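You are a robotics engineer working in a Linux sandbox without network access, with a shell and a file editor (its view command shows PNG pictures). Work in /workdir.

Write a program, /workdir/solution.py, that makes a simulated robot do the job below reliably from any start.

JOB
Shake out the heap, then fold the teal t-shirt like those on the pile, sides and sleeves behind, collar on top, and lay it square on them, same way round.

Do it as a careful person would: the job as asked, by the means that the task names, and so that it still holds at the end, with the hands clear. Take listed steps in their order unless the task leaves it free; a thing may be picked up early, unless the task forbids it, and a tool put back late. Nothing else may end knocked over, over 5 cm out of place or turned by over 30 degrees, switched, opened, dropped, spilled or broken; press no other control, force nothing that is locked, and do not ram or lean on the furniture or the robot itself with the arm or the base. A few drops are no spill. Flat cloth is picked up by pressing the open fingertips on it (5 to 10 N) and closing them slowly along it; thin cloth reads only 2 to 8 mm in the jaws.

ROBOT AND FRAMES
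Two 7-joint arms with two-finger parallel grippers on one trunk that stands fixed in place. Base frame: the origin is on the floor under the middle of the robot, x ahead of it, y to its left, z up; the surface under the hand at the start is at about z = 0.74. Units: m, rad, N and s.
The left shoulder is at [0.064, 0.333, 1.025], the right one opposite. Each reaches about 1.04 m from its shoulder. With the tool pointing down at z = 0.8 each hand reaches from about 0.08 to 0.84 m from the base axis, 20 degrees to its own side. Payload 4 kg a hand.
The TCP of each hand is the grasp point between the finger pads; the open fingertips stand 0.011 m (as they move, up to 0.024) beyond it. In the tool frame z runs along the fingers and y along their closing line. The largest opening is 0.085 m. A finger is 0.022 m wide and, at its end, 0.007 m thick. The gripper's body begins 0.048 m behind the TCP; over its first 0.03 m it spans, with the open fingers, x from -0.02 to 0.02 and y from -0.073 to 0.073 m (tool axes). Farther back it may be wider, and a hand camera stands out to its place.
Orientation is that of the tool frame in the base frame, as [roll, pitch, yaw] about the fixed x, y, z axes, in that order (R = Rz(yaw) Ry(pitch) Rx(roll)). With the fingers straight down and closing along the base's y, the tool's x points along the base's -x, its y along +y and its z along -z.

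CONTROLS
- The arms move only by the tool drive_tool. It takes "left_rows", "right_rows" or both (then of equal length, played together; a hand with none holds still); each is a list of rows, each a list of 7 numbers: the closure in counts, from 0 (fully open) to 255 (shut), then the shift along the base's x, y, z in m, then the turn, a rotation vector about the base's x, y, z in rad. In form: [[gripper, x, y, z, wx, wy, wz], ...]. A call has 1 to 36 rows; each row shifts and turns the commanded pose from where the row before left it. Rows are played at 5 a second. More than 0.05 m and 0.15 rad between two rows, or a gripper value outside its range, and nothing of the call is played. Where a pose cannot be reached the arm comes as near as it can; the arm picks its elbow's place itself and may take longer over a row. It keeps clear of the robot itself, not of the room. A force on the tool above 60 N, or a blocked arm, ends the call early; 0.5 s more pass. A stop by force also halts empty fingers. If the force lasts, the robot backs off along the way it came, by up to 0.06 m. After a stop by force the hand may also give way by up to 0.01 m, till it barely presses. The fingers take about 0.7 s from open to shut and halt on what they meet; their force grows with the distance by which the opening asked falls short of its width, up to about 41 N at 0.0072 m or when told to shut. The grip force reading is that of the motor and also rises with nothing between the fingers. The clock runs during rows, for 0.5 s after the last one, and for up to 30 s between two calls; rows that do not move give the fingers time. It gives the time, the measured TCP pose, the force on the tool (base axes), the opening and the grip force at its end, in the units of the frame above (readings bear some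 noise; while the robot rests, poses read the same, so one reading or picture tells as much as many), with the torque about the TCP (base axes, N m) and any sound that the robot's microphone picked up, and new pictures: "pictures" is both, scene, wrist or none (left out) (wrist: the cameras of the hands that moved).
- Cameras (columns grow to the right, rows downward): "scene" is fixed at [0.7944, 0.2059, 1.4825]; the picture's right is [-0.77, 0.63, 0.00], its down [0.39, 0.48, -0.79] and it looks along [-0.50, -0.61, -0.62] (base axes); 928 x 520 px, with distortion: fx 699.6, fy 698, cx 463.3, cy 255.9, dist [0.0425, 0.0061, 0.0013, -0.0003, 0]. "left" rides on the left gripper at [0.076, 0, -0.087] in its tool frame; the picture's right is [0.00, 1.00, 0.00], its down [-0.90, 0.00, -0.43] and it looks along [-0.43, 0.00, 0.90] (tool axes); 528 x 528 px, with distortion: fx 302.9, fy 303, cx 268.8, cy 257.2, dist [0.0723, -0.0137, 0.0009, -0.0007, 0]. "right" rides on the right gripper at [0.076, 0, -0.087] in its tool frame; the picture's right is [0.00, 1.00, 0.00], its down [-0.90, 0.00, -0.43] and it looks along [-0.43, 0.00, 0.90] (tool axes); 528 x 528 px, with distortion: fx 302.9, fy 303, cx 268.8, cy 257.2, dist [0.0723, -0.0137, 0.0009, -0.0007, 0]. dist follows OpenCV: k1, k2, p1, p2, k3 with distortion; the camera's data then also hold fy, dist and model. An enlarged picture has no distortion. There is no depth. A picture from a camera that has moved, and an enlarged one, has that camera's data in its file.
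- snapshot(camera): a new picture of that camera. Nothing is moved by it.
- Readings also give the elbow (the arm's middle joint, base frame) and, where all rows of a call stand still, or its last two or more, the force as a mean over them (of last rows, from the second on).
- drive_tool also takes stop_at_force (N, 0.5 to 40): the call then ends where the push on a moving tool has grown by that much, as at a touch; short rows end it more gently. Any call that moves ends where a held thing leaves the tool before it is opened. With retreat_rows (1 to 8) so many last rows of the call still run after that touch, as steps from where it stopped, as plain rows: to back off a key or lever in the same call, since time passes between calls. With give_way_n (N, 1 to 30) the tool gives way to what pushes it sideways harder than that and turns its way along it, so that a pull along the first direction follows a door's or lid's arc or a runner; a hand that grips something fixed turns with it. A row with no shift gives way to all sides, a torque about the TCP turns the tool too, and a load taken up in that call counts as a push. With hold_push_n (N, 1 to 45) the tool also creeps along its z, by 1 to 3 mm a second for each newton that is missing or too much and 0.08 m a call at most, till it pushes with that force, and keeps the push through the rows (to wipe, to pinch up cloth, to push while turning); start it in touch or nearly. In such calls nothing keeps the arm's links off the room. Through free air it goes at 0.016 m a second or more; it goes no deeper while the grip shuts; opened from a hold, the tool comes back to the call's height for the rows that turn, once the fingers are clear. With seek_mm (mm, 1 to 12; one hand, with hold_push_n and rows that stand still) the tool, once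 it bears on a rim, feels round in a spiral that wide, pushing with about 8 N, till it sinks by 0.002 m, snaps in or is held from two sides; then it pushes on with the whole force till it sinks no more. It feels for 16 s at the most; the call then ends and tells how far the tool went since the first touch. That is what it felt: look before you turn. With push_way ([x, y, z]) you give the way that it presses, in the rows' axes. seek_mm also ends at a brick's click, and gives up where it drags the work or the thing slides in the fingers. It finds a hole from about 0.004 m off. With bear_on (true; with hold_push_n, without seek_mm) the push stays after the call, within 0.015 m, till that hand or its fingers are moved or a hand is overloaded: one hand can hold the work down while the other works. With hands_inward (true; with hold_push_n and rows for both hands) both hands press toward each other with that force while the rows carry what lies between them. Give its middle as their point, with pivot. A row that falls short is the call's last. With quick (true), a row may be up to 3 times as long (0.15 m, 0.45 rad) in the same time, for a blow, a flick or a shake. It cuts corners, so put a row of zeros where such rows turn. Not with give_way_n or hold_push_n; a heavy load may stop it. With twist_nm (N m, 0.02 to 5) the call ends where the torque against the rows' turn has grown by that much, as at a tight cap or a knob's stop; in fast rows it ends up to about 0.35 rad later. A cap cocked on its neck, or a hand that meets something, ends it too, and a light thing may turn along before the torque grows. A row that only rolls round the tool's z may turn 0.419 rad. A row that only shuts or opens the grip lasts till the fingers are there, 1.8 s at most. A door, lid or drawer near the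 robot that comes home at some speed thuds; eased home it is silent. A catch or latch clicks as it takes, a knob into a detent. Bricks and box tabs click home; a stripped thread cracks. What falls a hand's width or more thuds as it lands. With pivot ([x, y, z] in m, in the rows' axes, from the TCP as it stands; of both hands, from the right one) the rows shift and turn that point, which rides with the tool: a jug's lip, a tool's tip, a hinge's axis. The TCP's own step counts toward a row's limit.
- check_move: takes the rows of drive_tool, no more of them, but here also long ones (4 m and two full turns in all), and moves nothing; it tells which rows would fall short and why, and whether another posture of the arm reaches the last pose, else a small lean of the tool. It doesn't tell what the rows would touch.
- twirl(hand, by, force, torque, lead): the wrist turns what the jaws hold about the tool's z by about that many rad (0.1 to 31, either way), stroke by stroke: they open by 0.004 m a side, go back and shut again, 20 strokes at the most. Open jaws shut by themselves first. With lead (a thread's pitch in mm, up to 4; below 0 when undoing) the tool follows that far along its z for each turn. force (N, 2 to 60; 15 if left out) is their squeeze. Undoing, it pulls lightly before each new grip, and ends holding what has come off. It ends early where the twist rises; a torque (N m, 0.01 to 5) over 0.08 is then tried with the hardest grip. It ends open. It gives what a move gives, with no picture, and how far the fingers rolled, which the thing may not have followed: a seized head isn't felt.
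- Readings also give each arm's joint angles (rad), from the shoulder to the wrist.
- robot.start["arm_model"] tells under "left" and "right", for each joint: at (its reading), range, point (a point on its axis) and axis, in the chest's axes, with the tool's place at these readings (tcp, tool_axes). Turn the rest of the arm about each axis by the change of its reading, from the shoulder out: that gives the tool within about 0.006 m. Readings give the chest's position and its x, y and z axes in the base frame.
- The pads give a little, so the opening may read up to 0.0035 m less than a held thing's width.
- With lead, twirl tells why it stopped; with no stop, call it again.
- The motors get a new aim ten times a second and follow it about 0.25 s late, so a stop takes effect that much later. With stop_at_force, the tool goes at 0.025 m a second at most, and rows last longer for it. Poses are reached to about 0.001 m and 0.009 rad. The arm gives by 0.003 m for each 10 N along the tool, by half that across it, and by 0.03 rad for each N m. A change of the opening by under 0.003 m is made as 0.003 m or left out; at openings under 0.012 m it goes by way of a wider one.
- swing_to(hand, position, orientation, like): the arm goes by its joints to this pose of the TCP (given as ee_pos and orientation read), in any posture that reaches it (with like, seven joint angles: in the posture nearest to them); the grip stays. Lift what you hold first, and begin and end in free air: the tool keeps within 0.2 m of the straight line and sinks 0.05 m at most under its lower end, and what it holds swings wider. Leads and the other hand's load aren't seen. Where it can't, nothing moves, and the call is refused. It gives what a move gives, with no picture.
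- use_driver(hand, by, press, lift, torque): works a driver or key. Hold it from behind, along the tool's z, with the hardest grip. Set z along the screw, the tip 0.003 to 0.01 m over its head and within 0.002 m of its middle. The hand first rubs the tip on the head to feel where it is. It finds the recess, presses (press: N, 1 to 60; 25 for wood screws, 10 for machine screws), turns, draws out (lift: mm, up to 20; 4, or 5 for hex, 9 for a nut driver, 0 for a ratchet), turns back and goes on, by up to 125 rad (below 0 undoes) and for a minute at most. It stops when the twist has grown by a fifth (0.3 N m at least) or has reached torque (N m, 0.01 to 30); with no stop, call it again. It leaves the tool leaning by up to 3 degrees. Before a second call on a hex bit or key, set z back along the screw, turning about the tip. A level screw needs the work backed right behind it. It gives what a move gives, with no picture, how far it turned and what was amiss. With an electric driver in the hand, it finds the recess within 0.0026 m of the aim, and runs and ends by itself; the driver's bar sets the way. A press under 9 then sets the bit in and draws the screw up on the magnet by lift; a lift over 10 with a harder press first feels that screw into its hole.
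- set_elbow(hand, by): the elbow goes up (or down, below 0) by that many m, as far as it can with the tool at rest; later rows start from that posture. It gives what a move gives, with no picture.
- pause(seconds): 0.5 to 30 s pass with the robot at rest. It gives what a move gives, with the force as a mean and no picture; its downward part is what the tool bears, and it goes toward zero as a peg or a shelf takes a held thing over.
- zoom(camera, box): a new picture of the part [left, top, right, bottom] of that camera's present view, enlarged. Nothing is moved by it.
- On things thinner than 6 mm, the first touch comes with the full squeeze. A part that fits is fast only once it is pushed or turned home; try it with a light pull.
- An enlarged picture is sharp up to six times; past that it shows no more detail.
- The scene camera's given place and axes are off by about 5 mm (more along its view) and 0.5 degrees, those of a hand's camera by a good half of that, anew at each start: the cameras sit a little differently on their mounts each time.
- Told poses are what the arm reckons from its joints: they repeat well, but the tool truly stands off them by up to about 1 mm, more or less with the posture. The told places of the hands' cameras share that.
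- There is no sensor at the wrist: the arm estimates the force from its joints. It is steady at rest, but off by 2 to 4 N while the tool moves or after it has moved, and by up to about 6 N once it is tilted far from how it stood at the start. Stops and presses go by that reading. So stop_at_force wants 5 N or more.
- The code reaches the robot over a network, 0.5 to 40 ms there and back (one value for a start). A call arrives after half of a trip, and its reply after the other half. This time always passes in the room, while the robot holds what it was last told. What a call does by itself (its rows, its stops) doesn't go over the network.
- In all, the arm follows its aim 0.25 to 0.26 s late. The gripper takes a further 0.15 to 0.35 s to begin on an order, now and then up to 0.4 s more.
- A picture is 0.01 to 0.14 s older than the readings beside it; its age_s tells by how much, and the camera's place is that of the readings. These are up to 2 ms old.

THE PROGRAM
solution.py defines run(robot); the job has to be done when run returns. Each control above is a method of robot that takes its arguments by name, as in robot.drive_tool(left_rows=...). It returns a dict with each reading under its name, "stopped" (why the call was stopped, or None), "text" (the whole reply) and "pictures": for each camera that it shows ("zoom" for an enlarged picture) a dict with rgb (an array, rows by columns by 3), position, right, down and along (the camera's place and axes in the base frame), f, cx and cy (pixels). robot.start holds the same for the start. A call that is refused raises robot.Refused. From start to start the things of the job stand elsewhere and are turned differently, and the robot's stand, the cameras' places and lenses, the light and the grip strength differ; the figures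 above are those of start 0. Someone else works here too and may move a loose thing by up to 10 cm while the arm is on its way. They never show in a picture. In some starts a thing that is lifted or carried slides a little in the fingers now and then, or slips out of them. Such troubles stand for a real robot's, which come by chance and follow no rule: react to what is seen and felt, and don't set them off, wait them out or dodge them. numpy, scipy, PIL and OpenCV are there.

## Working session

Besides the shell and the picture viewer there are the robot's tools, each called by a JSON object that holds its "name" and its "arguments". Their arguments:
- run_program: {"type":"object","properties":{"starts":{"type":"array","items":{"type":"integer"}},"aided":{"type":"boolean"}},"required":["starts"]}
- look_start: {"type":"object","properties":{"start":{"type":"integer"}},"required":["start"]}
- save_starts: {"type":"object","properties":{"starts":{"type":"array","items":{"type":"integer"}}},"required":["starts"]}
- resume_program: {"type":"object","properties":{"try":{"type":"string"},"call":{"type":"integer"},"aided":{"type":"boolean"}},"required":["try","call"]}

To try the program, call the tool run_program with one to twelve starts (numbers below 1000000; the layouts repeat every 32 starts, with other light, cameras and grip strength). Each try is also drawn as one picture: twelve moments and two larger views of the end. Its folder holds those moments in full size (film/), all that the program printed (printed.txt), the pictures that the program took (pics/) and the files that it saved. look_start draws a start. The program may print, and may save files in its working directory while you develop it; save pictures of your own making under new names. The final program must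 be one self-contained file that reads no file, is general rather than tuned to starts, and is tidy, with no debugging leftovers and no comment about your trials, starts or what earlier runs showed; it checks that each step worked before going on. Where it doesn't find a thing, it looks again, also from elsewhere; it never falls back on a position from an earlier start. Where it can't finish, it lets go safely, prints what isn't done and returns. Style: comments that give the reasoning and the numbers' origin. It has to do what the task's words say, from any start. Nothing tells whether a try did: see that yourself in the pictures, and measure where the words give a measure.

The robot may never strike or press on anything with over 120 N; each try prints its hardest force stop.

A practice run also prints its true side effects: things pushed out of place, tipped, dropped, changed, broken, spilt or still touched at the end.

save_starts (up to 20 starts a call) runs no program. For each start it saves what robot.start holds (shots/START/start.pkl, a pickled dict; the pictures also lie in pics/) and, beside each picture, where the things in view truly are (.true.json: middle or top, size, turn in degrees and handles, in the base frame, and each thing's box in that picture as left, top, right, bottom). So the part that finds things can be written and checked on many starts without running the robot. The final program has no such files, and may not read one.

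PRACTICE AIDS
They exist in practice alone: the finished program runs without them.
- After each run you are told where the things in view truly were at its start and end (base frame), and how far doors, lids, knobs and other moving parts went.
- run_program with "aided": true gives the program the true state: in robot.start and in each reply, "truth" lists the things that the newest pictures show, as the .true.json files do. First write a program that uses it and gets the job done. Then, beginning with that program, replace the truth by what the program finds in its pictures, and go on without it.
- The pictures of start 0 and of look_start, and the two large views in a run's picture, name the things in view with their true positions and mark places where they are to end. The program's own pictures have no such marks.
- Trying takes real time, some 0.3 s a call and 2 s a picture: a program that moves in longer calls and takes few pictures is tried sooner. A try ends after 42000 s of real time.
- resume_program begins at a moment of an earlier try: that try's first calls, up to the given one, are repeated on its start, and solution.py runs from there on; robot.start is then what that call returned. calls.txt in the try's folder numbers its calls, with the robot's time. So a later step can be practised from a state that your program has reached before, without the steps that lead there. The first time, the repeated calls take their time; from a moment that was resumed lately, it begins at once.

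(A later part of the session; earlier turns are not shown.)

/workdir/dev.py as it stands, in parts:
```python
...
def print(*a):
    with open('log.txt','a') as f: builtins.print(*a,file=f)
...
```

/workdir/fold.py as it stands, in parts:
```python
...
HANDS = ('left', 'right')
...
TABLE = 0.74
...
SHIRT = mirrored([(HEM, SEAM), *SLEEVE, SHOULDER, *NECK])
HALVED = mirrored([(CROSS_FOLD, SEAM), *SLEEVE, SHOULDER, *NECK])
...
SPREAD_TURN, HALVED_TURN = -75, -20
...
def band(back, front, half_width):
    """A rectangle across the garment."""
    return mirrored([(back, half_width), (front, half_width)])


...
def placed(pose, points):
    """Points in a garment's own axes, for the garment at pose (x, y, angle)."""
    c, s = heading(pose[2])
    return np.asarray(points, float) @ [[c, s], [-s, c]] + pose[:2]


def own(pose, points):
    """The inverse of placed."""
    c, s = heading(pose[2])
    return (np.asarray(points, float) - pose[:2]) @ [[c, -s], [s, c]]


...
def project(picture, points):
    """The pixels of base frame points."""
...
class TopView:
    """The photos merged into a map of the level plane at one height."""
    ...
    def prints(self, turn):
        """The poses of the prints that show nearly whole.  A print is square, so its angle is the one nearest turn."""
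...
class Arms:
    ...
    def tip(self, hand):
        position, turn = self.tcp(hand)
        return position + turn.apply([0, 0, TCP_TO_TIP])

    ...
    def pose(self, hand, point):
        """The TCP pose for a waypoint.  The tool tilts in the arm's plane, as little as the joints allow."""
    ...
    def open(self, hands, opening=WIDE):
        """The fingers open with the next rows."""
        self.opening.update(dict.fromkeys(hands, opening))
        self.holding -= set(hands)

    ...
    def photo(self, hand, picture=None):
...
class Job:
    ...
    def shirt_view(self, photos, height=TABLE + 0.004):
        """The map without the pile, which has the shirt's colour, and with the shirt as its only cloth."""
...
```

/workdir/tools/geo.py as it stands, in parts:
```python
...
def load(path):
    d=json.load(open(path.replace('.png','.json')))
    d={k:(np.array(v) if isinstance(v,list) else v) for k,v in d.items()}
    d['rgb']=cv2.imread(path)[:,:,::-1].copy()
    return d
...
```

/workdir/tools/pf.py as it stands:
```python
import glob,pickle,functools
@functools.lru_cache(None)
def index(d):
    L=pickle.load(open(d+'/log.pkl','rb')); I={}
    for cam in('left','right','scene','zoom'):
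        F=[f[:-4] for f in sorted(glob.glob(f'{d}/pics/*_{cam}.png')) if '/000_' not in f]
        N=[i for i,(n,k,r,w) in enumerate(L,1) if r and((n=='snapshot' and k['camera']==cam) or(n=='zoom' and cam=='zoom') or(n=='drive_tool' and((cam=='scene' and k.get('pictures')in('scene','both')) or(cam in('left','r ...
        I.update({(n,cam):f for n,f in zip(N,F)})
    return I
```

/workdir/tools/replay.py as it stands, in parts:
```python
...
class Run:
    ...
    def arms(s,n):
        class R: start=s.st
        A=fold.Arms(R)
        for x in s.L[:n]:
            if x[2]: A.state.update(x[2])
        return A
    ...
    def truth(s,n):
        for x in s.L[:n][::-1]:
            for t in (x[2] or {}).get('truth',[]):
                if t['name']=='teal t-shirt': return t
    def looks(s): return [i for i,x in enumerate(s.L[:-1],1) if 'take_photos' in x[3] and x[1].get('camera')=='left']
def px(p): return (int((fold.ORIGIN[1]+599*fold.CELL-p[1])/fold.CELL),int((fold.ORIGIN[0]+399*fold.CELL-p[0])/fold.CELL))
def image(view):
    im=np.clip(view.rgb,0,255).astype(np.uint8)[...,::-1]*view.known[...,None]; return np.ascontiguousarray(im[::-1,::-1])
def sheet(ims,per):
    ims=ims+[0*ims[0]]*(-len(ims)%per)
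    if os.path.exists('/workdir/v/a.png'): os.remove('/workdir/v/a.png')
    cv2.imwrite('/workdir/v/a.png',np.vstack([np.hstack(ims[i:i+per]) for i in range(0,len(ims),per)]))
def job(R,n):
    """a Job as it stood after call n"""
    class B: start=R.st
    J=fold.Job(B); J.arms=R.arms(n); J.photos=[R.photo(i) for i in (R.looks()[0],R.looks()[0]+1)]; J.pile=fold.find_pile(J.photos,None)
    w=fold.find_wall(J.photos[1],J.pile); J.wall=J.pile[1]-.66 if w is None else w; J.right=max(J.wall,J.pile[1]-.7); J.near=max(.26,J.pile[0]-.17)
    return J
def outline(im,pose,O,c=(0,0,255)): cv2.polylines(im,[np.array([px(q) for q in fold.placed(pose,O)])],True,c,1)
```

```bash
cd /workdir; python - <<'E'
import glob,re,pickle,numpy as np
for run in('009','010','011','013','014'):
  for d in sorted(glob.glob(f'runs/{run}_*')):
    L=pickle.load(open(d+'/log.pkl','rb')); W={}
    for l in open(d+'/log.txt'):
        m=re.match(r'#(\d+) .*wall=(\d+)\(\+(\d+)\)',l)
        if m: W[int(m[1])]=int(m[3])
    t0=0; out=[]; seen=0
    for i,(n,k,r,w) in enumerate(L,1):
        if not r or r.get('time') is None: continue
        out.append((i,w[:14],len(k.get('right_rows',[])),r['time']-t0,W.get(i),r['right_ee_pos'][2],r['right_width'])); t0=r['time']
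    j=[a for a,o in enumerate(out) if o[6]<.03]
    if j: print(d[5:],' | '.join(f'[{o[2]}] {o[3]:.1f}s {o[4]} z{o[5]:.3f} w{o[6]*1000:.0f}' for o in out[j[0]-1:j[0]+4]))
E
```

```text
009_start0 [1] 1.8s 8 z0.765 w30 | [4] 10.9s 45 z0.766 w0 | [6] 1.8s 8 z1.008 w0 | [7] 1.5s 8 z0.985 w0 | [14] 4.5s 18 z1.329 w0
009_start1 [1] 2.1s 8 z0.761 w50 | [6] 7.7s 27 z0.764 w0 | [6] 2.1s 9 z0.924 w0 | [7] 0.9s 5 z1.010 w0 | [0] 1.1s 4 z1.007 w0
009_start10 [1] 1.8s 8 z0.764 w50 | [6] 11.9s 39 z0.767 w20 | [6] 2.6s 10 z1.018 w0
009_start12 [1] 1.8s 8 z0.766 w30 | [4] 2.3s 11 z0.766 w0 | [6] 1.9s 10 z1.009 w0 | [7] 4.2s 19 z0.963 w0 | [14] 4.4s 19 z1.329 w0
009_start16 [1] 1.8s 6 z0.764 w50 | [6] 3.5s 14 z0.767 w0 | [6] 2.0s 9 z1.010 w0 | [6] 1.9s 9 z0.961 w0 | [14] 3.8s 18 z1.327 w0
009_start19 [6] 2.0s 8 z0.766 w30 | [6] 2.6s 9 z1.011 w0
009_start2 [10] 1.9s 10 z0.758 w75 | [6] 2.5s 11 z1.007 w0
009_start23 [10] 1.7s 8 z0.758 w75 | [6] 2.5s 10 z1.007 w0
009_start29 [10] 1.8s 8 z0.758 w76 | [6] 2.3s 8 z1.007 w0
009_start31 [1] 1.9s 6 z0.763 w50 | [6] 2.3s 10 z0.766 w20 | [6] 2.4s 10 z1.014 w0
009_start5 [1] 2.4s 10 z0.754 w85 | [10] 4.9s 20 z0.766 w23 | [6] 1.7s 9 z1.014 w0
009_start9 [1] 1.7s 9 z0.766 w30 | [4] 2.3s 11 z0.767 w0 | [6] 2.6s 13 z1.009 w0 | [7] 2.2s 11 z0.962 w0 | [15] 4.4s 19 z1.326 w0
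010_start0 [1] 1.5s 5 z0.761 w50 | [1] 1.7s 7 z0.764 w0 | [2] 1.4s 6 z0.775 w50 | [1] 1.2s 4 z0.766 w50 | [0] 1.7s 7 z0.766 w50
010_start1 [0] 1.6s 7 z0.762 w50 | [1] 1.7s 8 z0.763 w0 | [2] 1.4s 6 z0.774 w50 | [1] 1.4s 5 z0.763 w50 | [1] 1.9s 9 z0.763 w0
010_start10 [1] 0.8s 3 z0.761 w51 | [1] 1.5s 6 z0.764 w0 | [2] 1.4s 5 z0.777 w50 | [1] 1.7s 7 z0.761 w50 | [3] 1.1s 4 z0.761 w50
010_start19 [3] 1.1s 4 z0.752 w85 | [10] 3.8s 13 z0.764 w0 | [2] 1.9s 7 z0.778 w85 | [1] 1.8s 6 z0.754 w85 | [1] 2.5s 11 z0.764 w0
010_start5 [3] 1.1s 4 z0.751 w85 | [10] 4.6s 17 z0.764 w0 | [2] 1.6s 6 z0.776 w85 | [1] 2.0s 6 z0.751 w85 | [1] 2.9s 11 z0.764 w0
010_start9 [1] 1.6s 5 z0.761 w50 | [1] 1.9s 9 z0.764 w0 | [2] 1.4s 5 z0.773 w50 | [1] 1.3s 4 z0.763 w50 | [1] 0.7s 3 z0.761 w50
011_start1 [4] 1.5s 31 z0.843 w85 | [1] 2.7s 248 z0.843 w8 | [8] 2.2s 245 z1.170 w8 | [7] 2.1s 246 z1.554 w8 | [6] 1.8s 201 z1.552 w8
011_start10 [4] 1.7s 43 z0.842 w85 | [1] 2.8s 263 z0.843 w10 | [8] 2.2s 256 z1.170 w10 | [7] 2.7s 333 z1.550 w9 | [6] 2.7s 182 z1.553 w9
011_start16 [4] 1.4s 25 z0.844 w85 | [1] 3.0s 263 z0.843 w8 | [7] 1.9s 209 z1.170 w8 | [6] 1.9s 230 z1.553 w8 | [6] 2.0s 232 z1.553 w8
011_start19 [4] 1.4s 36 z0.841 w85 | [1] 3.6s 341 z0.842 w8 | [8] 2.1s 281 z1.170 w7 | [7] 2.2s 249 z1.552 w7 | [6] 1.8s 135 z1.551 w7
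011_start2 [4] 1.6s 32 z0.842 w85 | [1] 2.8s 263 z0.843 w9 | [8] 2.3s 254 z1.170 w9 | [7] 2.2s 241 z1.554 w9 | [6] 2.0s 225 z1.554 w9
011_start23 [4] 1.6s 44 z0.842 w85 | [1] 2.8s 255 z0.842 w8 | [8] 2.9s 328 z1.170 w8 | [7] 2.0s 211 z1.552 w8 | [6] 2.1s 173 z1.552 w8
011_start27 [4] 1.5s 24 z0.844 w85 | [1] 3.0s 269 z0.843 w7 | [8] 2.3s 260 z1.171 w7 | [7] 2.8s 295 z1.551 w7 | [6] 1.9s 177 z1.550 w7
011_start29 [4] 1.5s 24 z0.842 w85 | [1] 2.8s 228 z0.843 w7 | [8] 2.1s 213 z1.170 w7 | [6] 1.7s 186 z1.553 w7 | [6] 1.9s 197 z1.551 w7
011_start31 [4] 1.4s 24 z0.842 w85 | [1] 3.5s 317 z0.842 w7 | [8] 2.2s 243 z1.170 w7 | [7] 1.9s 221 z1.552 w7 | [6] 2.1s 218 z1.550 w7
011_start5 [4] 2.2s 82 z0.842 w85 | [1] 2.7s 262 z0.842 w8 | [8] 2.9s 348 z1.170 w8 | [7] 2.7s 302 z1.553 w7 | [6] 2.6s 143 z1.555 w7
011_start9 [4] 1.4s 25 z0.843 w85 | [1] 2.7s 235 z0.842 w7 | [8] 2.9s 295 z1.170 w7 | [7] 2.0s 226 z1.551 w7 | [6] 2.7s 272 z1.550 w7
013_start0 [4] 1.5s 21 z0.843 w85 | [4] 6.2s 435 z0.844 w7 | [8] 2.1s 224 z1.170 w7 | [7] 2.1s 255 z1.558 w7 | [10] 2.5s 222 z1.559 w7
013_start1 [4] 2.2s 47 z0.842 w85 | [4] 3.4s 225 z0.844 w8 | [8] 2.9s 218 z1.169 w8 | [7] 2.3s 308 z1.560 w8 | [10] 2.7s 334 z1.559 w8
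013_start10 [4] 1.8s 22 z0.841 w85 | [4] 3.3s 228 z0.844 w10 | [8] 2.2s 151 z1.169 w10 | [7] 2.0s 171 z1.557 w9 | [6] 2.0s 206 z1.556 w9
013_start11 [4] 1.6s 29 z0.842 w85 | [4] 3.4s 220 z0.844 w8 | [8] 2.1s 156 z1.169 w8 | [7] 2.2s 206 z1.558 w8 | [6] 2.0s 242 z1.558 w8
013_start16 [4] 1.6s 22 z0.841 w85 | [4] 3.3s 246 z0.843 w8 | [8] 2.9s 243 z1.170 w8 | [6] 2.8s 352 z1.557 w8 | [6] 2.6s 272 z1.558 w8
013_start18 [4] 1.5s 25 z0.843 w85 | [4] 3.5s 236 z0.844 w8 | [7] 2.0s 141 z1.170 w7 | [6] 2.2s 198 z1.559 w7 | [10] 2.6s 292 z1.559 w7
013_start19 [4] 1.4s 25 z0.843 w85 | [4] 3.7s 242 z0.844 w8 | [8] 2.9s 204 z1.170 w7 | [6] 2.0s 190 z1.556 w7 | [6] 2.0s 246 z1.559 w7
013_start2 [4] 1.6s 22 z0.842 w85 | [4] 3.3s 234 z0.843 w9 | [8] 2.2s 158 z1.171 w9 | [7] 2.3s 206 z1.559 w8 | [6] 1.9s 249 z1.558 w8
013_start20 [4] 2.3s 58 z0.842 w85 | [4] 4.1s 277 z0.843 w9 | [8] 2.2s 195 z1.171 w9 | [7] 2.4s 300 z1.559 w8 | [6] 2.1s 217 z1.557 w8
013_start27 [4] 1.5s 18 z0.842 w85 | [4] 3.4s 235 z0.843 w6 | [8] 2.3s 171 z1.171 w6 | [7] 2.2s 185 z1.557 w6 | [6] 2.6s 289 z1.556 w6
013_start29 [4] 1.6s 28 z0.842 w85 | [4] 3.3s 217 z0.843 w7 | [8] 2.2s 156 z1.171 w7 | [6] 2.0s 199 z1.556 w7 | [6] 2.6s 311 z1.558 w7
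013_start31 [4] 1.5s 23 z0.843 w85 | [4] 3.3s 227 z0.843 w7 | [8] 2.1s 154 z1.171 w7 | [7] 2.1s 202 z1.556 w7 | [6] 1.9s 253 z1.556 w7
014_start64 [4] 1.4s 64 z0.843 w85 | [1] 2.8s 489 z0.843 w8 | [7] 1.9s 226 z1.170 w8 | [6] 2.3s 210 z1.494 w8 | [10] 2.6s 220 z1.493 w8
014_start74 [4] 1.7s 100 z0.842 w85 | [1] 2.7s 492 z0.842 w9 | [7] 2.7s 325 z1.169 w8 | [6] 2.6s 246 z1.490 w8 | [6] 1.8s 163 z1.488 w8
014_start75 [4] 2.2s 170 z0.841 w85 | [1] 3.5s 540 z0.842 w7 | [7] 2.0s 175 z1.170 w7 | [6] 1.9s 192 z1.492 w7 | [6] 1.8s 142 z1.490 w7
014_start82 [4] 1.5s 66 z0.842 w85 | [1] 2.7s 486 z0.842 w7 | [6] 2.5s 326 z1.171 w7 | [6] 2.1s 174 z1.493 w6 | [10] 3.3s 276 z1.493 w6
014_start91 [4] 1.6s 85 z0.841 w85 | [1] 2.7s 459 z0.842 w8 | [7] 2.0s 215 z1.171 w8 | [6] 2.7s 191 z1.490 w8 | [6] 1.8s 147 z1.488 w8
014_start94 [4] 1.4s 59 z0.843 w85 | [1] 3.2s 524 z0.843 w8 | [7] 1.9s 205 z1.170 w8 | [6] 2.8s 259 z1.490 w8 | [6] 1.8s 146 z1.489 w8
```

```bash
cd /workdir; python - <<'E'
import glob,re,pickle,numpy as np,collections
# every call in which a hand's command goes to 255: form of the call against its surplus time
D=collections.defaultdict(list)
for d in sorted(glob.glob('runs/0*')):
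    try: L=pickle.load(open(d+'/log.pkl','rb'))
    except Exception: continue
    t0=0; last={'left':0,'right':0}
    for x in L:
        n,k,r=x[:3]
        if not r or r.get('time') is None: continue
        dt=r['time']-t0; t0=r['time']
        for h in last:
            R=k.get(h+'_rows')
            if not R: continue
            g=[a[0] for a in R]
            if abs(g[-1]-last[h])>1 or abs(g[0]-last[h])>1:
                R=np.array(R); mv=np.abs(R[:,1:]).max()>1e-6
                kind=('shut255' if g[-1]>254 else 'close' if g[-1]>last[h] else 'open','moving' if mv else 'still','push' if 'hold_push_n' in k else '', 'ramp' if len(set(g))>1 else '')
                D[kind].append(dt-.2*len(R)-.5)
            last[h]=g[-1]
for k,v in sorted(D.items()): print(k,len(v),np.percentile(v,[0,25,50,75,90,100]).round(1))
E
```

```text
('close', 'moving', '', '') 320 [-0.   0.2  0.5  0.9  1.1  1.6]
('close', 'still', '', '') 84 [0.4 0.5 1.2 1.2 1.4 1.6]
('close', 'still', 'push', '') 171 [0.4 0.9 1.2 1.4 1.8 4.8]
('open', 'moving', '', '') 348 [-6.4  0.2  0.5  0.8  0.9  1.4]
('open', 'moving', '', 'ramp') 18 [-4.   1.5  1.7  2.2  2.4  2.6]
('open', 'still', '', '') 202 [0.4 0.7 1.1 1.4 1.8 2.4]
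('shut255', 'moving', '', '') 131 [-1.3  0.6  1.1  4.8  4.9  4.9]
('shut255', 'moving', '', 'ramp') 24 [-0.7  1.   1.2  1.7  2.1  5.8]
('shut255', 'moving', 'push', 'ramp') 24 [-0.8  0.1  1.   3.3  9.6 10.2]
('shut255', 'still', '', '') 111 [0.4 1.4 4.8 4.8 4.9 4.9]
('shut255', 'still', 'push', '') 118 [0.6 1.  1.4 2.4 4.9 4.9]
```

```bash
cd /workdir; python - <<'E'
import glob,re,pickle,numpy as np,collections
D=collections.defaultdict(list)
for d in sorted(glob.glob('runs/0*')):
    try: L=pickle.load(open(d+'/log.pkl','rb'))
    except Exception: continue
    t0=0; last={'left':0,'right':0}; prev=None
    for i,x in enumerate(L,1):
        n,k,r=x[:3]
        if not r or r.get('time') is None: continue
        dt=r['time']-t0; t0=r['time']
        for h in last:
            R=k.get(h+'_rows')
            if not R: continue
            g=[a[0] for a in R]
            if g[-1]>225 and last[h]<g[-1]-1 and prev:
                R=np.array(R); 
                kind=(d[5:8],len(R),tuple(np.round(g).astype(int).tolist()),round(float(np.abs(R[:,1:4]).max()),4),tuple(a for a in k if 'rows' not in a and a!='pictures'))
                D[kind].append(f"{dt-.2*len(R)-.5:.1f}({prev[h+'_width']*1000:.0f}>{r[h+'_width']*1000:.0f})")
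            last[h]=g[-1]
        prev=r
for k,v in sorted(D.items()):
    if k[0] not in('012',): print(k,len(v),' '.join(v[:12]))
E
```

```text
('007', 1, (255,), 0.0, ('hold_push_n',)) 14 1.1(85>0) 2.3(86>10) 2.3(86>14) 2.4(85>8) 1.1(85>0) 1.1(85>0) 1.2(85>0) 1.0(85>0) 1.0(85>0) 0.8(85>0) 2.2(86>14) 1.9(86>21)
('007', 1, (255,), 0.0007, ()) 2 0.7(85>0) 0.6(85>0)
('007', 1, (255,), 0.0008, ()) 1 1.5(85>0)
('007', 1, (255,), 0.0009, ()) 1 0.9(85>0)
('007', 1, (255,), 0.001, ()) 1 1.5(85>0)
('007', 1, (255,), 0.0011, ()) 3 1.3(85>0) 0.7(85>0) 0.6(85>0)
('007', 1, (255,), 0.0019, ()) 1 0.5(85>0)
('007', 1, (255,), 0.0022, ()) 1 1.6(85>0)
('007', 6, (255, 255, 255, 255, 255, 255), 0.046, ()) 1 -0.5(85>0)
('007', 7, (255, 255, 255, 255, 255, 255, 255), 0.0403, ()) 1 -1.0(85>13)
('007', 7, (255, 255, 255, 255, 255, 255, 255), 0.0435, ()) 1 -1.1(85>50)
('007', 7, (255, 255, 255, 255, 255, 255, 255), 0.0436, ()) 1 -1.0(85>40)
('007', 7, (255, 255, 255, 255, 255, 255, 255), 0.0463, ()) 1 -0.7(85>0)
('007', 7, (255, 255, 255, 255, 255, 255, 255), 0.0475, ()) 1 -0.2(85>0)
('007', 8, (255, 255, 255, 255, 255, 255, 255, 255), 0.0399, ()) 1 -0.4(85>0)
('007', 8, (255, 255, 255, 255, 255, 255, 255, 255), 0.0453, ()) 1 -1.1(85>2)
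('007', 8, (255, 255, 255, 255, 255, 255, 255, 255), 0.0455, ()) 1 -0.4(85>0)
('007', 8, (255, 255, 255, 255, 255, 255, 255, 255), 0.0465, ()) 1 -0.9(85>0)
('007', 9, (255, 255, 255, 255, 255, 255, 255, 255, 255), 0.0415, ()) 1 -1.3(85>21)
('007', 9, (255, 255, 255, 255, 255, 255, 255, 255, 255), 0.0434, ()) 1 -0.7(85>0)
('007', 20, (255, 255, 255, 255, 255, 255, 255, 255, 255, 255, 255, 255, 255, 255, 255, 255, 255, 255, 255, 255), 0.0455, ()) 10 0.9(85>0) 0.0(85>0) 0.0(85>0) 0.2(85>0) 0.2(85>0) 0.0(85>0) 0.2(85>0) 0.1(85>0) 0.0(85>0) 1.0(85>0)
('007', 21, (255, 255, 255, 255, 255, 255, 255, 255, 255, 255, 255, 255, 255, 255, 255, 255, 255, 255, 255, 255, 255), 0.0455, ()) 2 0.2(85>0) 0.2(85>0)
('008', 1, (255,), 0.0, ()) 9 1.3(85>4) 3.4(85>2) 2.8(85>4) 2.2(85>2) 4.8(85>5) 2.0(85>4) 1.4(85>2) 1.0(85>0) 1.7(85>5)
('008', 20, (255, 255, 255, 255, 255, 255, 255, 255, 255, 255, 255, 255, 255, 255, 255, 255, 255, 255, 255, 255), 0.0455, ()) 5 3.1(85>7) 3.0(85>7) 2.1(85>8) 2.0(85>6) 2.2(85>6)
('009', 4, (165, 165, 195, 255), 0.0001, ('hold_push_n', 'push_way')) 6 9.6(30>0) 9.6(30>0) 1.0(30>0) 1.0(30>0) 1.0(30>0) 1.0(30>0)
('009', 6, (105, 105, 135, 165, 195, 255), 0.0001, ('hold_push_n', 'push_way')) 10 6.0(50>0) 6.0(50>0) 10.2(50>20) 10.2(50>20) 1.8(50>0) 1.8(50>0) 0.3(50>30) 0.3(50>30) 0.6(50>30) 0.6(50>20)
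('009', 10, (0, 0, 30, 60, 90, 120, 150, 180, 210, 255), 0.0001, ('hold_push_n', 'push_way')) 8 -0.6(85>71) -0.6(85>75) -0.8(85>72) -0.8(85>75) -0.7(85>71) -0.7(85>76) 2.4(85>25) 2.4(85>23)
('010', 1, (255,), 0.0, ()) 12 1.0(50>0) 1.0(50>0) 0.8(50>0) 0.8(50>0) 0.8(50>0) 0.8(51>0) 1.6(50>0) 1.6(50>0) 1.4(50>0) 1.4(50>0) 1.2(50>0) 1.2(50>0)
('010', 1, (255,), 0.0, ('hold_push_n',)) 24 1.0(50>0) 0.8(50>0) 1.4(50>0) 1.4(50>0) 0.9(50>0) 1.0(50>0) 1.2(50>0) 1.2(50>0) 1.3(50>0) 1.0(50>0) 1.0(50>0) 1.0(50>0)
('010', 1, (255,), 0.0, ('hold_push_n', 'push_way')) 24 1.0(50>0) 1.0(50>0) 1.3(85>0) 1.3(85>15) 1.7(85>0) 1.7(85>0) 0.8(50>0) 0.8(50>0) 1.3(85>16) 1.3(85>46) 1.0(50>0) 1.0(50>0)
('010', 6, (135, 165, 195, 255, 255, 255), 0.0015, ()) 12 1.0(50>0) 1.0(50>0) 1.1(50>0) 1.1(50>0) 1.6(50>0) 1.6(50>0) 1.0(50>0) 1.0(50>0) 1.2(50>0) 1.2(50>0) 5.8(50>0) 5.8(51>0)
('010', 10, (30, 60, 90, 120, 150, 180, 210, 255, 255, 255), 0.004, ()) 12 1.3(85>0) 1.3(85>0) 1.0(85>0) 1.0(85>0) -0.7(85>35) -0.7(85>36) 1.3(85>0) 1.3(85>0) 2.1(85>0) 2.1(85>0) 2.0(85>0) 2.0(85>0)
('011', 1, (255,), 0.0, ()) 11 2.0(85>8) 2.1(85>10) 2.3(85>8) 2.9(85>8) 2.1(85>9) 2.1(85>8) 2.3(85>7) 2.1(85>7) 2.8(85>7) 2.0(85>8) 2.0(85>7)
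('011', 1, (255,), 0.0, ('hold_push_n', 'push_way')) 56 1.5(50>4) 2.4(50>4) 4.9(50>4) 4.9(51>7) 4.9(50>4) 2.4(51>4) 1.6(52>8) 1.5(50>7) 1.7(51>7) 1.9(50>4) 4.9(51>6) 1.4(50>6)
('013', 4, (255, 255, 255, 255), 0.0003, ()) 91 4.9(85>7) 4.8(13>6) 4.8(14>6) 0.8(12>5) 4.8(13>7) 1.0(12>4) 1.0(85>3) 4.8(13>6) 2.1(85>8) 1.1(10>4) 4.8(13>6) 4.9(11>4)
('013', 9, (255, 255, 255, 255, 255, 255, 255, 255, 255), 0.0444, ('quick',)) 1 0.8(7>6)
('014', 1, (255,), 0.0, ()) 79 2.1(85>8) 0.8(13>2) 4.9(13>5) 0.9(12>2) 4.9(12>4) 1.2(11>4) 1.3(12>4) 0.8(11>4) 4.8(14>6) 1.0(13>2) 4.9(12>5) 0.8(11>4)
```

```bash
cd /workdir; python - <<'E'
import glob,re,pickle,numpy as np,collections
seen=collections.Counter()
for d in sorted(glob.glob('runs/0*')):
    try: L=pickle.load(open(d+'/log.pkl','rb'))
    except Exception: continue
    t0=0; last={'left':0,'right':0}; prev=None
    for i,x in enumerate(L,1):
        n,k,r=x[:3]
        if not r or r.get('time') is None: continue
        dt=r['time']-t0; t0=r['time']
        for h in last:
            R=k.get(h+'_rows')
            if not R: continue
            g=[a[0] for a in R]
            if g[-1]>225 and last[h]<g[-1]-1 and prev and len(R)>5:
                key=(d[5:8],len(R)); seen[key]+=1
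                if seen[key]<=2: print(d[5:],i,f"{dt-.2*len(R)-.5:.1f}({prev[h+'_width']*1000:.0f}>{r[h+'_width']*1000:.0f})",r['stopped'],[(int(a[0]),round(float(np.linalg.norm(a[1:4]))*1000,1)) for a in R[:10]])
            last[h]=g[-1]
        prev=r
E
python - <<'E'
import pickle,numpy as np,glob
# opening while moving: surplus
for d in sorted(glob.glob('/workdir/runs/014_*')):
    L=pickle.load(open(d+'/log.pkl','rb')); t0=0; out=[]
    for i,(n,k,r,w) in enumerate(L,1):
        if not r or r.get('time') is None: continue
        dt=r['time']-t0; t0=r['time']
        R=k.get('left_rows') or k.get('right_rows')
        if R and w.startswith('move'): out.append(round(dt-.2*len(R)-.5,1))
    print(d[-2:],out[:60])
E
```

```text
007_start11 5 0.9(85>0) None [(255, 1.2), (255, 47.9), (255, 47.9), (255, 47.9), (255, 47.9), (255, 47.9), (255, 47.9), (255, 47.9), (255, 47.9), (255, 45.5)]
007_start11 14 -1.3(85>21) stopped in row 1 (right hand): the arm was blocked (upper arm on something outside); the commanded pose is now the measured one [(255, 44.1), (255, 44.1), (255, 44.1), (255, 44.1), (255, 44.1), (255, 44.1), (255, 44.1), (255, 44.1), (255, 44.1)]
007_start11 19 -0.2(85>0) None [(255, 48.8), (255, 48.8), (255, 48.8), (255, 48.8), (255, 48.8), (255, 48.8), (255, 48.8)]
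007_start19 5 0.0(85>0) None [(255, 1.1), (255, 45.8), (255, 45.8), (255, 45.8), (255, 45.8), (255, 45.8), (255, 45.8), (255, 45.8), (255, 45.8), (255, 45.5)]
007_start19 14 -1.1(85>2) stopped in row 1 (right hand): the arm was blocked (upper arm on something outside); the commanded pose is now the measured one [(255, 46.3), (255, 46.3), (255, 46.3), (255, 46.3), (255, 46.3), (255, 46.3), (255, 46.3), (255, 46.3)]
007_start24 14 -1.0(85>13) stopped in row 1 (right hand): the arm was blocked (upper arm on something outside); the commanded pose is now the measured one [(255, 43.1), (255, 43.1), (255, 43.1), (255, 43.1), (255, 43.1), (255, 43.1), (255, 43.1)]
007_start28 5 0.2(85>0) None [(255, 1.0), (255, 46.3), (255, 46.3), (255, 46.3), (255, 46.3), (255, 46.3), (255, 46.3), (255, 46.3), (255, 46.3), (255, 46.3)]
007_start28 14 -0.4(85>0) stopped in row 1 (right hand): the arm was blocked (upper arm on something outside); the commanded pose is now the measured one [(255, 45.4), (255, 45.4), (255, 45.4), (255, 45.4), (255, 45.4), (255, 45.4), (255, 45.4), (255, 45.4)]
007_start31 14 -0.5(85>0) None [(255, 48.6), (255, 48.6), (255, 48.6), (255, 48.6), (255, 48.6), (255, 48.6)]
007_start4 5 0.2(85>0) None [(255, 1.5), (255, 45.9), (255, 45.9), (255, 45.9), (255, 45.9), (255, 45.9), (255, 45.9), (255, 45.9), (255, 45.9), (255, 45.9)]
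007_start7 14 -0.7(85>0) stopped in row 2 (right hand): the arm was blocked (upper arm on something outside); the commanded pose is now the measured one [(255, 45.3), (255, 45.3), (255, 45.3), (255, 45.3), (255, 45.3), (255, 45.3), (255, 45.3), (255, 45.3), (255, 45.3)]
008_start11 5 3.1(85>7) None [(255, 0.0), (255, 47.9), (255, 47.9), (255, 47.9), (255, 47.9), (255, 47.9), (255, 47.9), (255, 47.9), (255, 47.9), (255, 45.5)]
008_start24 5 3.0(85>7) None [(255, 0.0), (255, 47.0), (255, 47.0), (255, 47.0), (255, 47.0), (255, 47.0), (255, 47.0), (255, 47.0), (255, 47.0), (255, 45.5)]
009_start1 11 6.0(50>0) None [(105, 0.0), (105, 0.0), (135, 0.1), (165, 0.1), (195, 0.1), (255, 0.0)]
009_start1 11 6.0(50>0) None [(105, 0.0), (105, 0.0), (135, 0.1), (165, 0.1), (195, 0.1), (255, 0.0)]
009_start2 11 -0.6(85>71) stopped in row 3 (right hand): the held thing left the tool; the commanded pose is now the measured one [(0, 0.0), (0, 0.0), (29, 0.1), (59, 0.1), (89, 0.1), (119, 0.1), (149, 0.1), (179, 0.1), (209, 0.1), (255, 0.0)]
009_start2 11 -0.6(85>75) stopped in row 3 (right hand): the held thing left the tool; the commanded pose is now the measured one [(0, 0.0), (0, 0.0), (29, 0.1), (59, 0.1), (89, 0.1), (119, 0.1), (149, 0.1), (179, 0.1), (209, 0.1), (255, 0.0)]
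010_start0 24 1.0(50>0) None [(135, 1.5), (165, 1.1), (195, 0.8), (255, 0.6), (255, 0.0), (255, 0.0)]
010_start0 24 1.0(50>0) None [(135, 1.5), (165, 1.1), (195, 0.8), (255, 0.6), (255, 0.0), (255, 0.0)]
010_start0 28 1.3(85>0) None [(29, 4.0), (59, 2.8), (89, 2.2), (119, 1.7), (149, 1.3), (179, 0.9), (209, 0.6), (255, 0.4), (255, 0.0), (255, 0.0)]
010_start0 28 1.3(85>0) None [(29, 4.0), (59, 2.8), (89, 2.2), (119, 1.7), (149, 1.3), (179, 0.9), (209, 0.6), (255, 0.4), (255, 0.0), (255, 0.0)]
013_start20 52 0.8(7>6) None [(255, 43.3), (255, 45.1), (255, 45.1), (255, 45.1), (255, 45.1), (255, 45.0), (255, 45.0), (255, 44.9), (255, 44.9)]
64 [0.4, 0.8, 0.1, -0.0, 0.6, 0.1, 0.8, 0.8, 0.2, 0.9, 0.1, 1.0, 0.8, 0.9, 1.0, 0.8, 0.1, 0.3, 0.3, 0.1, 0.2, 0.1, 0.0, 0.2, 0.3, 0.8, 0.3, 0.0, 0.9, 0.1, 0.9, 1.0, -0.0, 0.1, 1.2, 0.1, 0.2, 0.3, 0.6, 0.7, 0.8, 0.3, 0.1, 0.3, 0.2, 0.3, 0.9, 1.5, 1.0, 0.8, 0.5, 0.1, -0.0, 0.0, 0.3, 0.9, 0.8, 0.4, 0.8, 0.7]
65 [1.4, 0.8, 0.4]
66 [1.1, 0.8, 0.2]
69 [0.5, 1.4, 0.4]
74 [1.2, 0.7, 0.4, 0.8, 0.9, 0.1, 0.8, 0.4, 0.2, 0.9, 0.2, 0.8, 0.8, 0.2, 0.4, 1.1, 0.7, 0.4, -0.0, 0.8, 0.9, 0.7, 0.1, 0.1, 0.3, 0.9, 0.1, 0.3, 0.7, 1.2, 0.2, 0.2, 1.0, 1.0, 0.3, 0.2, 0.1, 1.0, 0.6, 0.4, 1.1, 0.9, 1.2, 0.9, 0.2, 0.2, 1.0, 0.8, 1.1, 1.0, 1.1, 1.4, 1.0, 0.2, 0.6, 0.8, 0.3, 0.3, 0.0, 0.5]
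75 [0.4, 1.5, 0.9, 0.1, 0.2, 0.1, 0.8, 0.8, 0.2, 0.8, -0.0, 0.3, 0.8, 0.8, 0.2, 1.2, 0.1, 0.0, 1.1, -0.0, 0.1, 0.9, 1.4, 0.5, 1.0, 1.0, 0.9, 1.0, 0.1, 0.2, 0.2, 0.9, 1.3, 0.7, 0.5, 1.1, 1.3, 0.9, 0.2, 1.0, 0.8, 0.1, 0.9, 0.0, 1.1, 0.1, 0.1, 0.2, 0.7, 0.8, 0.2, 0.0, 0.8, 0.1, 0.8, 1.2, 0.3, 0.7, 1.0]
80 [0.5, 1.4, 0.2]
82 [0.3, 0.8, 0.2, 0.8, 0.4, 0.8, -0.0, 1.0, 0.2, 0.1, 0.0, 0.4, 0.9, 0.2, 0.2, 0.8, 0.0, 0.8, 1.0, 0.0, 0.1, 0.8, 1.4, 1.2, 0.4, 0.2, 0.8, 1.1, 0.3, 0.8, 0.7, 1.7, 0.9, 0.1, 0.0, 0.0, 0.8, 0.9, 0.1, 0.9, -0.0, 0.9, 1.0, 0.0, 0.1, 0.2, 0.9, 0.5, 0.3, 0.2, 0.1, 1.0, 0.2, 0.1, 0.1, 0.6, 0.3, 0.1, 0.0, 0.0]
88 [1.1, 0.3, 1.0, 0.1]
91 [0.5, 0.9, 0.3, 0.1, 1.0, 0.1, 0.8, 0.9, 1.0, -0.0, 0.6, 0.8, 1.1, 0.1, 0.1, 0.3, 0.2, -0.0, 0.8, 0.9, 0.8, 0.2, 1.0, 0.0, 0.8, 1.1, 1.0, 0.1, 0.9, 0.8, 1.1, 1.0, 1.0, -0.0, 0.2, 1.1, 0.9, 0.1, 0.8, 1.4, 0.4, 1.2, 1.4, 0.8, 0.4, 0.9, 0.3, 1.0, 1.5, -0.0, 0.8, 0.4, 0.8, 1.1, 0.3, 0.2, 1.0, 0.8, 0.5, 0.9]
92 [0.5, 0.3, 1.6, 0.4]
94 [0.5, 1.0, 0.1, 0.0, 1.1, 0.1, 0.2, 0.8, 1.0, 0.1, 0.1, 0.4, 0.7, 0.9, 1.0, 1.1, 1.0, 0.3, 0.7, 0.2, 0.2, 1.1, -0.0, 0.1, 1.1, 0.2, 0.2, 0.8, 1.2, 0.4, 1.1, 1.0, 0.9, 0.9, 0.9, 0.1, 0.2, 2.0, 0.2, 0.2, 0.7, 0.3, 0.1, 0.2, 0.4, 0.0, 0.1, 0.0, 0.3, 0.1, 0.2, 0.8, 0.1, 0.0, 1.0, 0.2, 0.9, 0.9, -0.0, 0.0]
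```

```bash
cd /workdir/tools; cat final.py | head -40; grep -E '^#(13[6-9]|14[0-9]) ' ../runs/014_start74/log.txt | cut -c1-80;  grep -E '^#(109|11[0-9]|12[0-2]) ' ../runs/014_start75/log.txt | cut -c1-80; python final.py 4 1000 0.795 014_start74:139,143 014_start75:112,116
```

```text
# usage: final.py per px_per_m z run:call[,call] ... : view in the pile's axes (truth), red = pile's true box, green = +-2.5 cm
from replay import *
per,k,z=int(sys.argv[1]),float(sys.argv[2]),float(sys.argv[3]); ims=[]
for a in sys.argv[4:]:
    name,calls=a.split(':'); R=Run(name)
    P0=[t for x in R.L if x[2] for t in x[2].get('truth',[]) if t['name'].startswith('folded') and t['centre'][2]>.77][-1]
    pose=np.array([*P0['centre'][:2],P0['yaw']+90])
    for n in map(int,calls.split(',')):
        g=np.stack(np.meshgrid(np.arange(.25,-.25,-1/k),np.arange(.21,-.21,-1/k),indexing='ij'),-1); W=np.dstack([fold.placed(pose,g),np.full(g.shape[:2],z)])
        ph=R.photo(n); u,v=fold.project(ph.picture,W); im=cv2.remap(np.clip(ph.rgb*1.3,0,255).astype(np.uint8)[...,::-1].copy(),u,v,cv2.INTER_CUBIC)
        P=lambda q:(int(round((.21-q[1])*k)),int(round((.25-q[0])*k)))
        for m,c in((0,(0,0,255)),(.025,(0,200,0)),(-.025,(0,200,0))): cv2.rectangle(im,P((.186+m,.143+m)),P((-.186-m,-.143-m)),c,1)
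        T=R.truth(n)
        if T and 'own_corners' in T:
            for q,c in zip(fold.own(pose,np.array(T['own_corners']+[T['neck']])[:,:2]),[(0,0,255)]*2+[(255,0,0)]*2+[(255,255,255)]): cv2.circle(im,P(q),3,c,-1)
            for q in fold.own(pose,np.array(T['corners'])[:,:2]): cv2.circle(im,P(q),3,(255,0,255),-1)
        cv2.putText(im,f"{R.n}:{n} top {T and T.get('top_z')} eye {fold.own(pose,ph.eye[:2]).round(2)}",(3,14),0,.45,(0,0,255),1); ims.append(im)
sheet(ims,per)
#136 drive_tool[5] move<look<step t=297.6 wall=10999(+6) stop=None
#137 swing_to[0] swing<look<step t=299.7 wall=11004(+5) stop=None
#138 swing_to[0] swing<look<step t=301.9 wall=11009(+5) stop=None
#139 snapshot[0] photo<take_photos<look<step t=None wall=11010(+1) stop=None
#140 snapshot[0] photo<take_photos<look<step t=None wall=11011(+1) stop=None
#141 zoom[0]  t=None wall=11013(+1) stop=None
#142 drive_tool[4] move t=303.5 wall=11017(+4) stop=None
#143 snapshot[0] photo t=None wall=11018(+1) stop=None
#144 drive_tool[8] move t=305.9 wall=11024(+7) stop=None
#145 snapshot[0] photo t=None wall=11025(+1) stop=None
#146 drive_tool[4] move t=308.8 wall=11034(+9) stop=None
#147 snapshot[0] photo t=None wall=11035(+1) stop=None
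#148 drive_tool[6] move t=311.4 wall=11041(+6) stop=None
#149 snapshot[0] photo t=None wall=11042(+1) stop=None
#109 drive_tool[5] move<look<step t=240.9 wall=8822(+13) stop=None
#110 swing_to[0] swing<look<step t=242.9 wall=8827(+5) stop=None
#111 swing_to[0] swing<look<step t=245.9 wall=8833(+7) stop=None
#112 snapshot[0] photo<take_photos<look<step t=None wall=8834(+1) stop=None
#113 snapshot[0] photo<take_photos<look<step t=None wall=8836(+1) stop=None
#114 zoom[0]  t=None wall=8837(+2) stop=None
#115 drive_tool[5] move t=248.6 wall=8844(+7) stop=None
#116 snapshot[0] photo t=None wall=8845(+1) stop=None
#117 drive_tool[7] move t=250.8 wall=8852(+7) stop=None
#118 snapshot[0] photo t=None wall=8853(+1) stop=None
#119 drive_tool[4] move t=252.8 wall=8859(+6) stop=None
#120 snapshot[0] photo t=None wall=8860(+1) stop=None
#121 drive_tool[6] move t=255.5 wall=8867(+7) stop=None
#122 snapshot[0] photo t=None wall=8868(+1) stop=None
```

View /workdir/v/a.png

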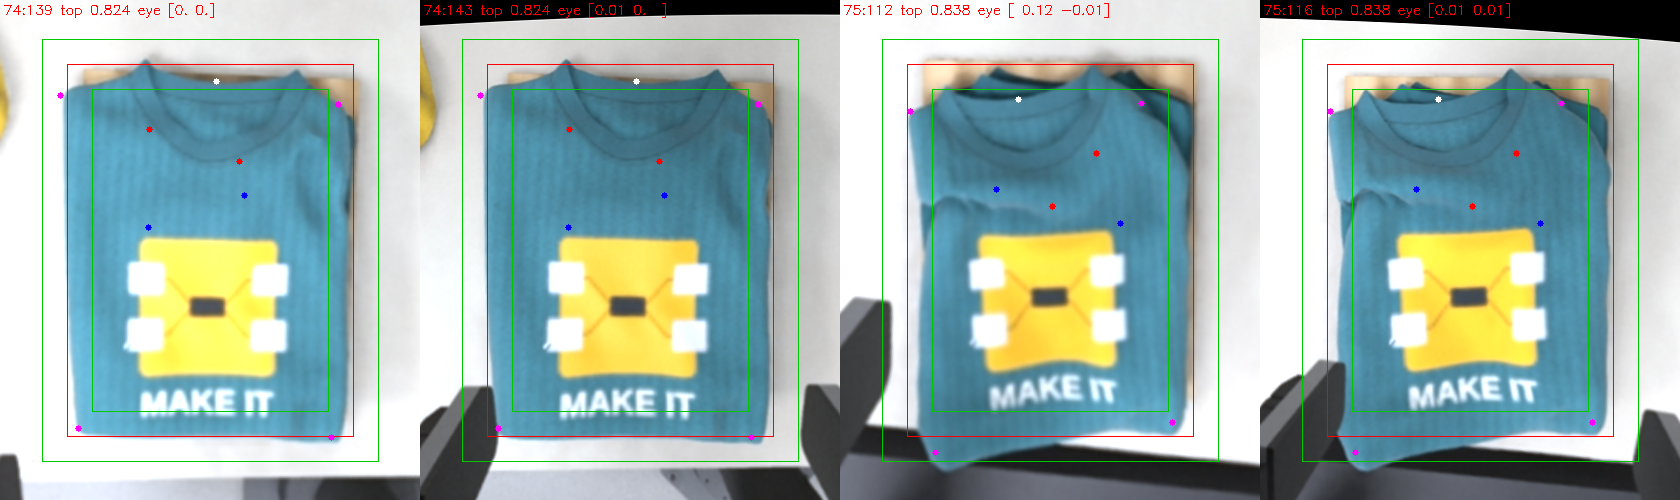

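```bash
cd /workdir; cat > /tmp/d.py <<'E'
import sys,time; sys.path.insert(0,'/workdir/tools')
from replay import *
from fold import *
ims=[]
for a in sys.argv[2:]:
    name,calls=a.split(':'); R=Run(name)
    for n in map(int,calls.split(',')):
        J=job(R,n); J.photos=[R.photo(n),R.photo(n+1)]
        view=TopView(J.photos,TABLE+.004); im=image(view); im=np.clip(im*1.25,0,255).astype(np.uint8)
        T=R.truth(n+1)
        for q,c in zip(T['own_corners']+[T['neck']],[(0,0,255)]*2+[(255,0,0)]*2+[(255,255,255)]): cv2.circle(im,px(q),3,c,-1)
        outline(im,J.pile,band(-.12,.27,.153),(0,255,0))
        y=px((0,J.wall))[0]; im=im[40:380,max(y-420,0):y+20]; im=cv2.copyMakeBorder(im,0,0,0,440-im.shape[1],0)
        cv2.putText(im,f'{R.n}:{n}',(3,14),0,.5,(0,255,255),1); ims.append(im)
sheet(ims,int(sys.argv[1]))
E
python - <<'E'
import sys; sys.path.insert(0,'/workdir/tools')
from replay import *
for n in(64,74,75,82,91,94): print(n,Run(f'014_start{n}').looks())
E
sed -i 's/J.photos=\[R.photo(i) for i in (R.looks()\[0\],R.looks()\[0\]+1)\]; J.pile=fold.find_pile(J.photos,None)/J.pile=None\n    for k in R.looks():\n        if J.pile is None: J.photos=[R.photo(k),R.photo(k+1)]; J.pile=fold.find_pile(J.photos,None)/' tools/replay.py
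python /tmp/d.py 4 014_start74:70,88,106,123 014_start75:60,79,96 014_start82:60,104,148 014_start91:91,108
```

```text
64 [4, 9, 88]
74 [4, 9, 70, 88, 106, 123, 139]
75 [4, 9, 60, 79, 96, 112]
82 [4, 9, 60, 104, 148]
91 [4, 9, 30, 91, 108, 125]
94 [4, 9, 70, 142, 157, 172, 187, 205]
```

View /workdir/v/a.png

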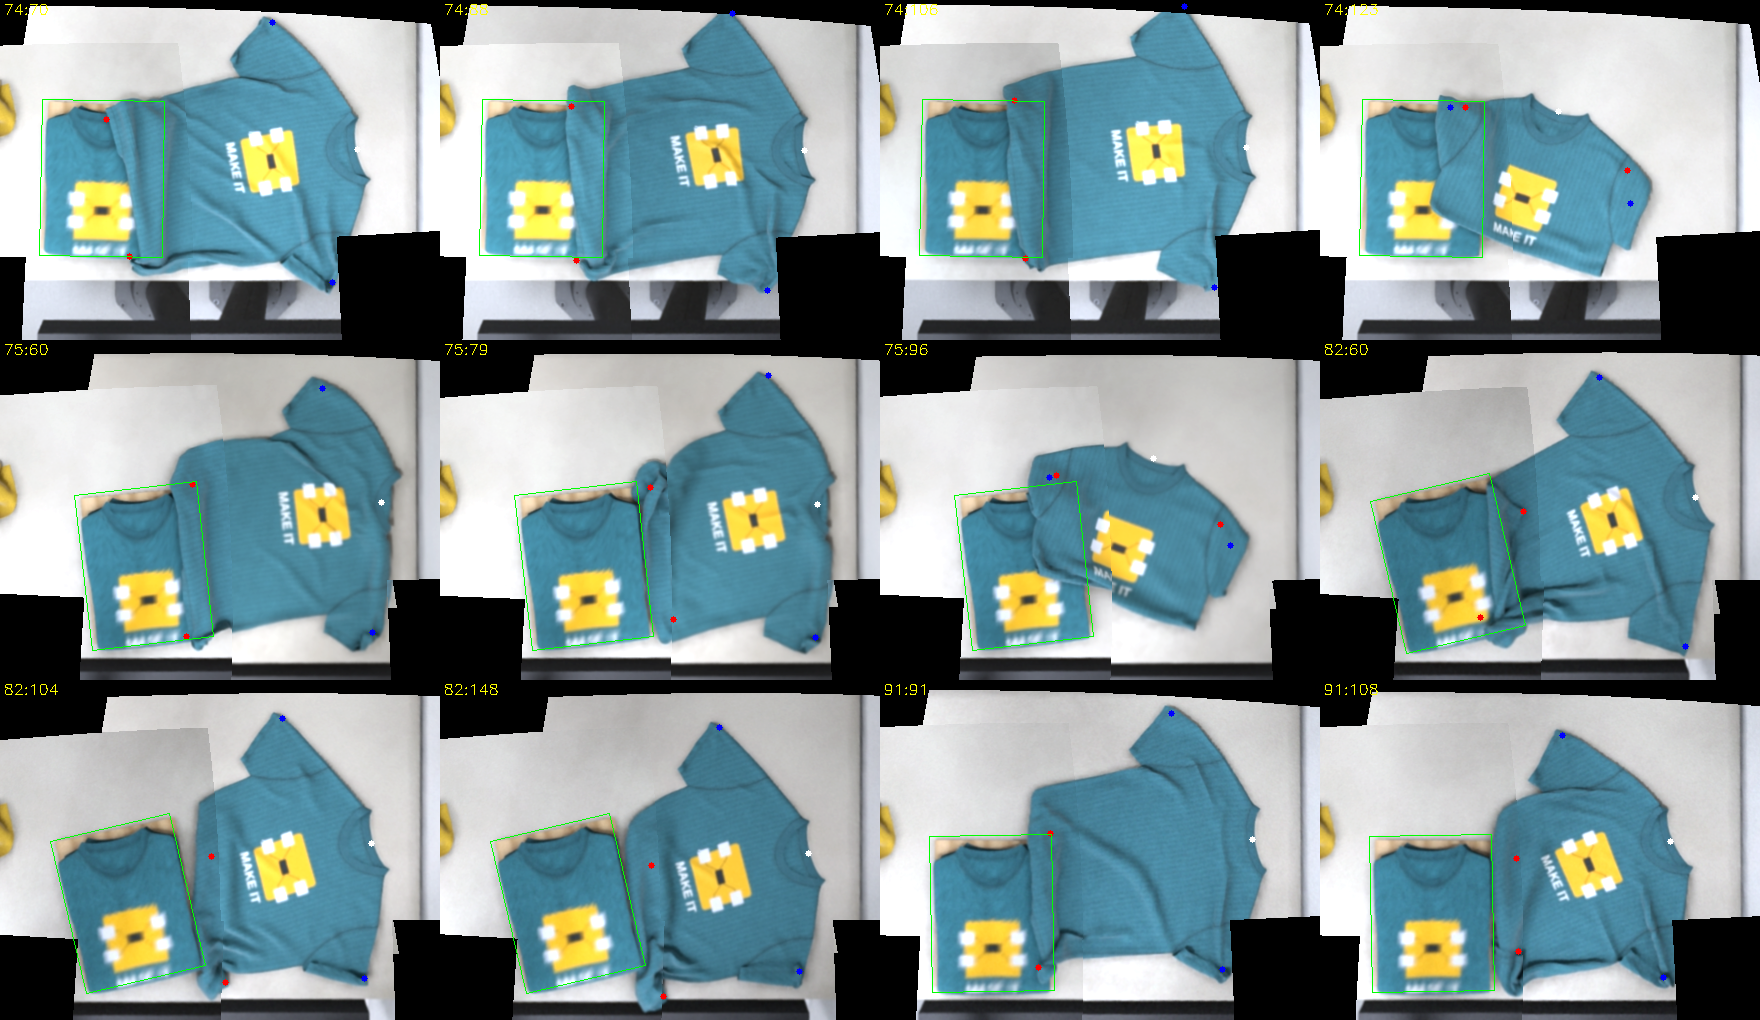

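```bash
cd /workdir; cat > /tmp/h.py <<'E'
# own-frame view of looks: h.py per kind run:calls
import sys,time; sys.path.insert(0,'/workdir/tools')
from replay import *
from fold import *
ims=[]; k=800
for a in sys.argv[3:]:
    name,calls=a.split(':'); R=Run(name)
    for n in map(int,calls.split(',')):
        J=job(R,n); J.photos=[R.photo(n),R.photo(n+1)]; half=sys.argv[2]=='h'
        view=J.shirt_view(J.photos); pose=view.prints(HALVED_TURN if half else SPREAD_TURN)[0]
        x0,x1=(.3,-.2) if half else (.3,-.45)
        g=np.stack(np.meshgrid(np.arange(x0,x1,-1/k),np.arange(.38,-.38,-1/k),indexing='ij'),-1); W=np.dstack([placed(pose,g),np.full(g.shape[:2],TABLE+.006)])
        out=np.zeros(g.shape[:2]+(3,),np.uint8); best=np.zeros(g.shape[:2])
        for ph in J.photos:
            u,v=project(ph.picture,W); ray=W-ph.eye; st=-ray[...,2]/np.linalg.norm(ray,axis=2)*cv2.remap(ph.clear,u,v,cv2.INTER_NEAREST)
            im=cv2.remap(np.clip(ph.rgb*1.35,0,255).astype(np.uint8)[...,::-1].copy(),u,v,cv2.INTER_CUBIC); out[st>best]=im[st>best]; best=np.maximum(best,st)
        P=lambda q:(int(round((.38-q[1])*k)),int(round((x0-q[0])*k)))
        cv2.polylines(out,[np.array([P(q) for q in (HALVED if half else SHIRT)])],True,(0,255,255),1)
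        cv2.polylines(out,[np.array([P(q) for q in own(pose,placed(J.pile,band(-.118,.254,.143)))])],True,(0,255,0),1)
        T=R.truth(n+1)
        for q,c in zip(own(pose,np.array(T['own_corners']+[T['neck']])[:,:2]),[(0,0,255)]*2+[(255,0,0)]*2+[(255,255,255)]): cv2.circle(out,P(q),4,c,-1)
        nx=[i for i,x in enumerate(R.L,1) if i>n and 'shut' in x[3]][:1]
        for i in nx:
            A=R.arms(i)
            if i-n<9:
                for h in HANDS: cv2.drawMarker(out,P(own(pose,A.tip(h)[:2])),(255,0,255),0,14,2)
        cv2.putText(out,f'{R.n}:{n} {pose.round(2)}',(3,14),0,.5,(0,0,255),1); ims.append(out)
sheet(ims,int(sys.argv[1]))
E
python /tmp/h.py 3 h 013_start10:73 014_start74:123 014_start75:96 014_start91:125 014_start94:205; cp v/a.png v/b.png; python /tmp/h.py 3 s 013_start10:56 014_start74:106 014_start75:79 014_start91:108 014_start94:187 014_start82:104
```

```text
(no output)
```

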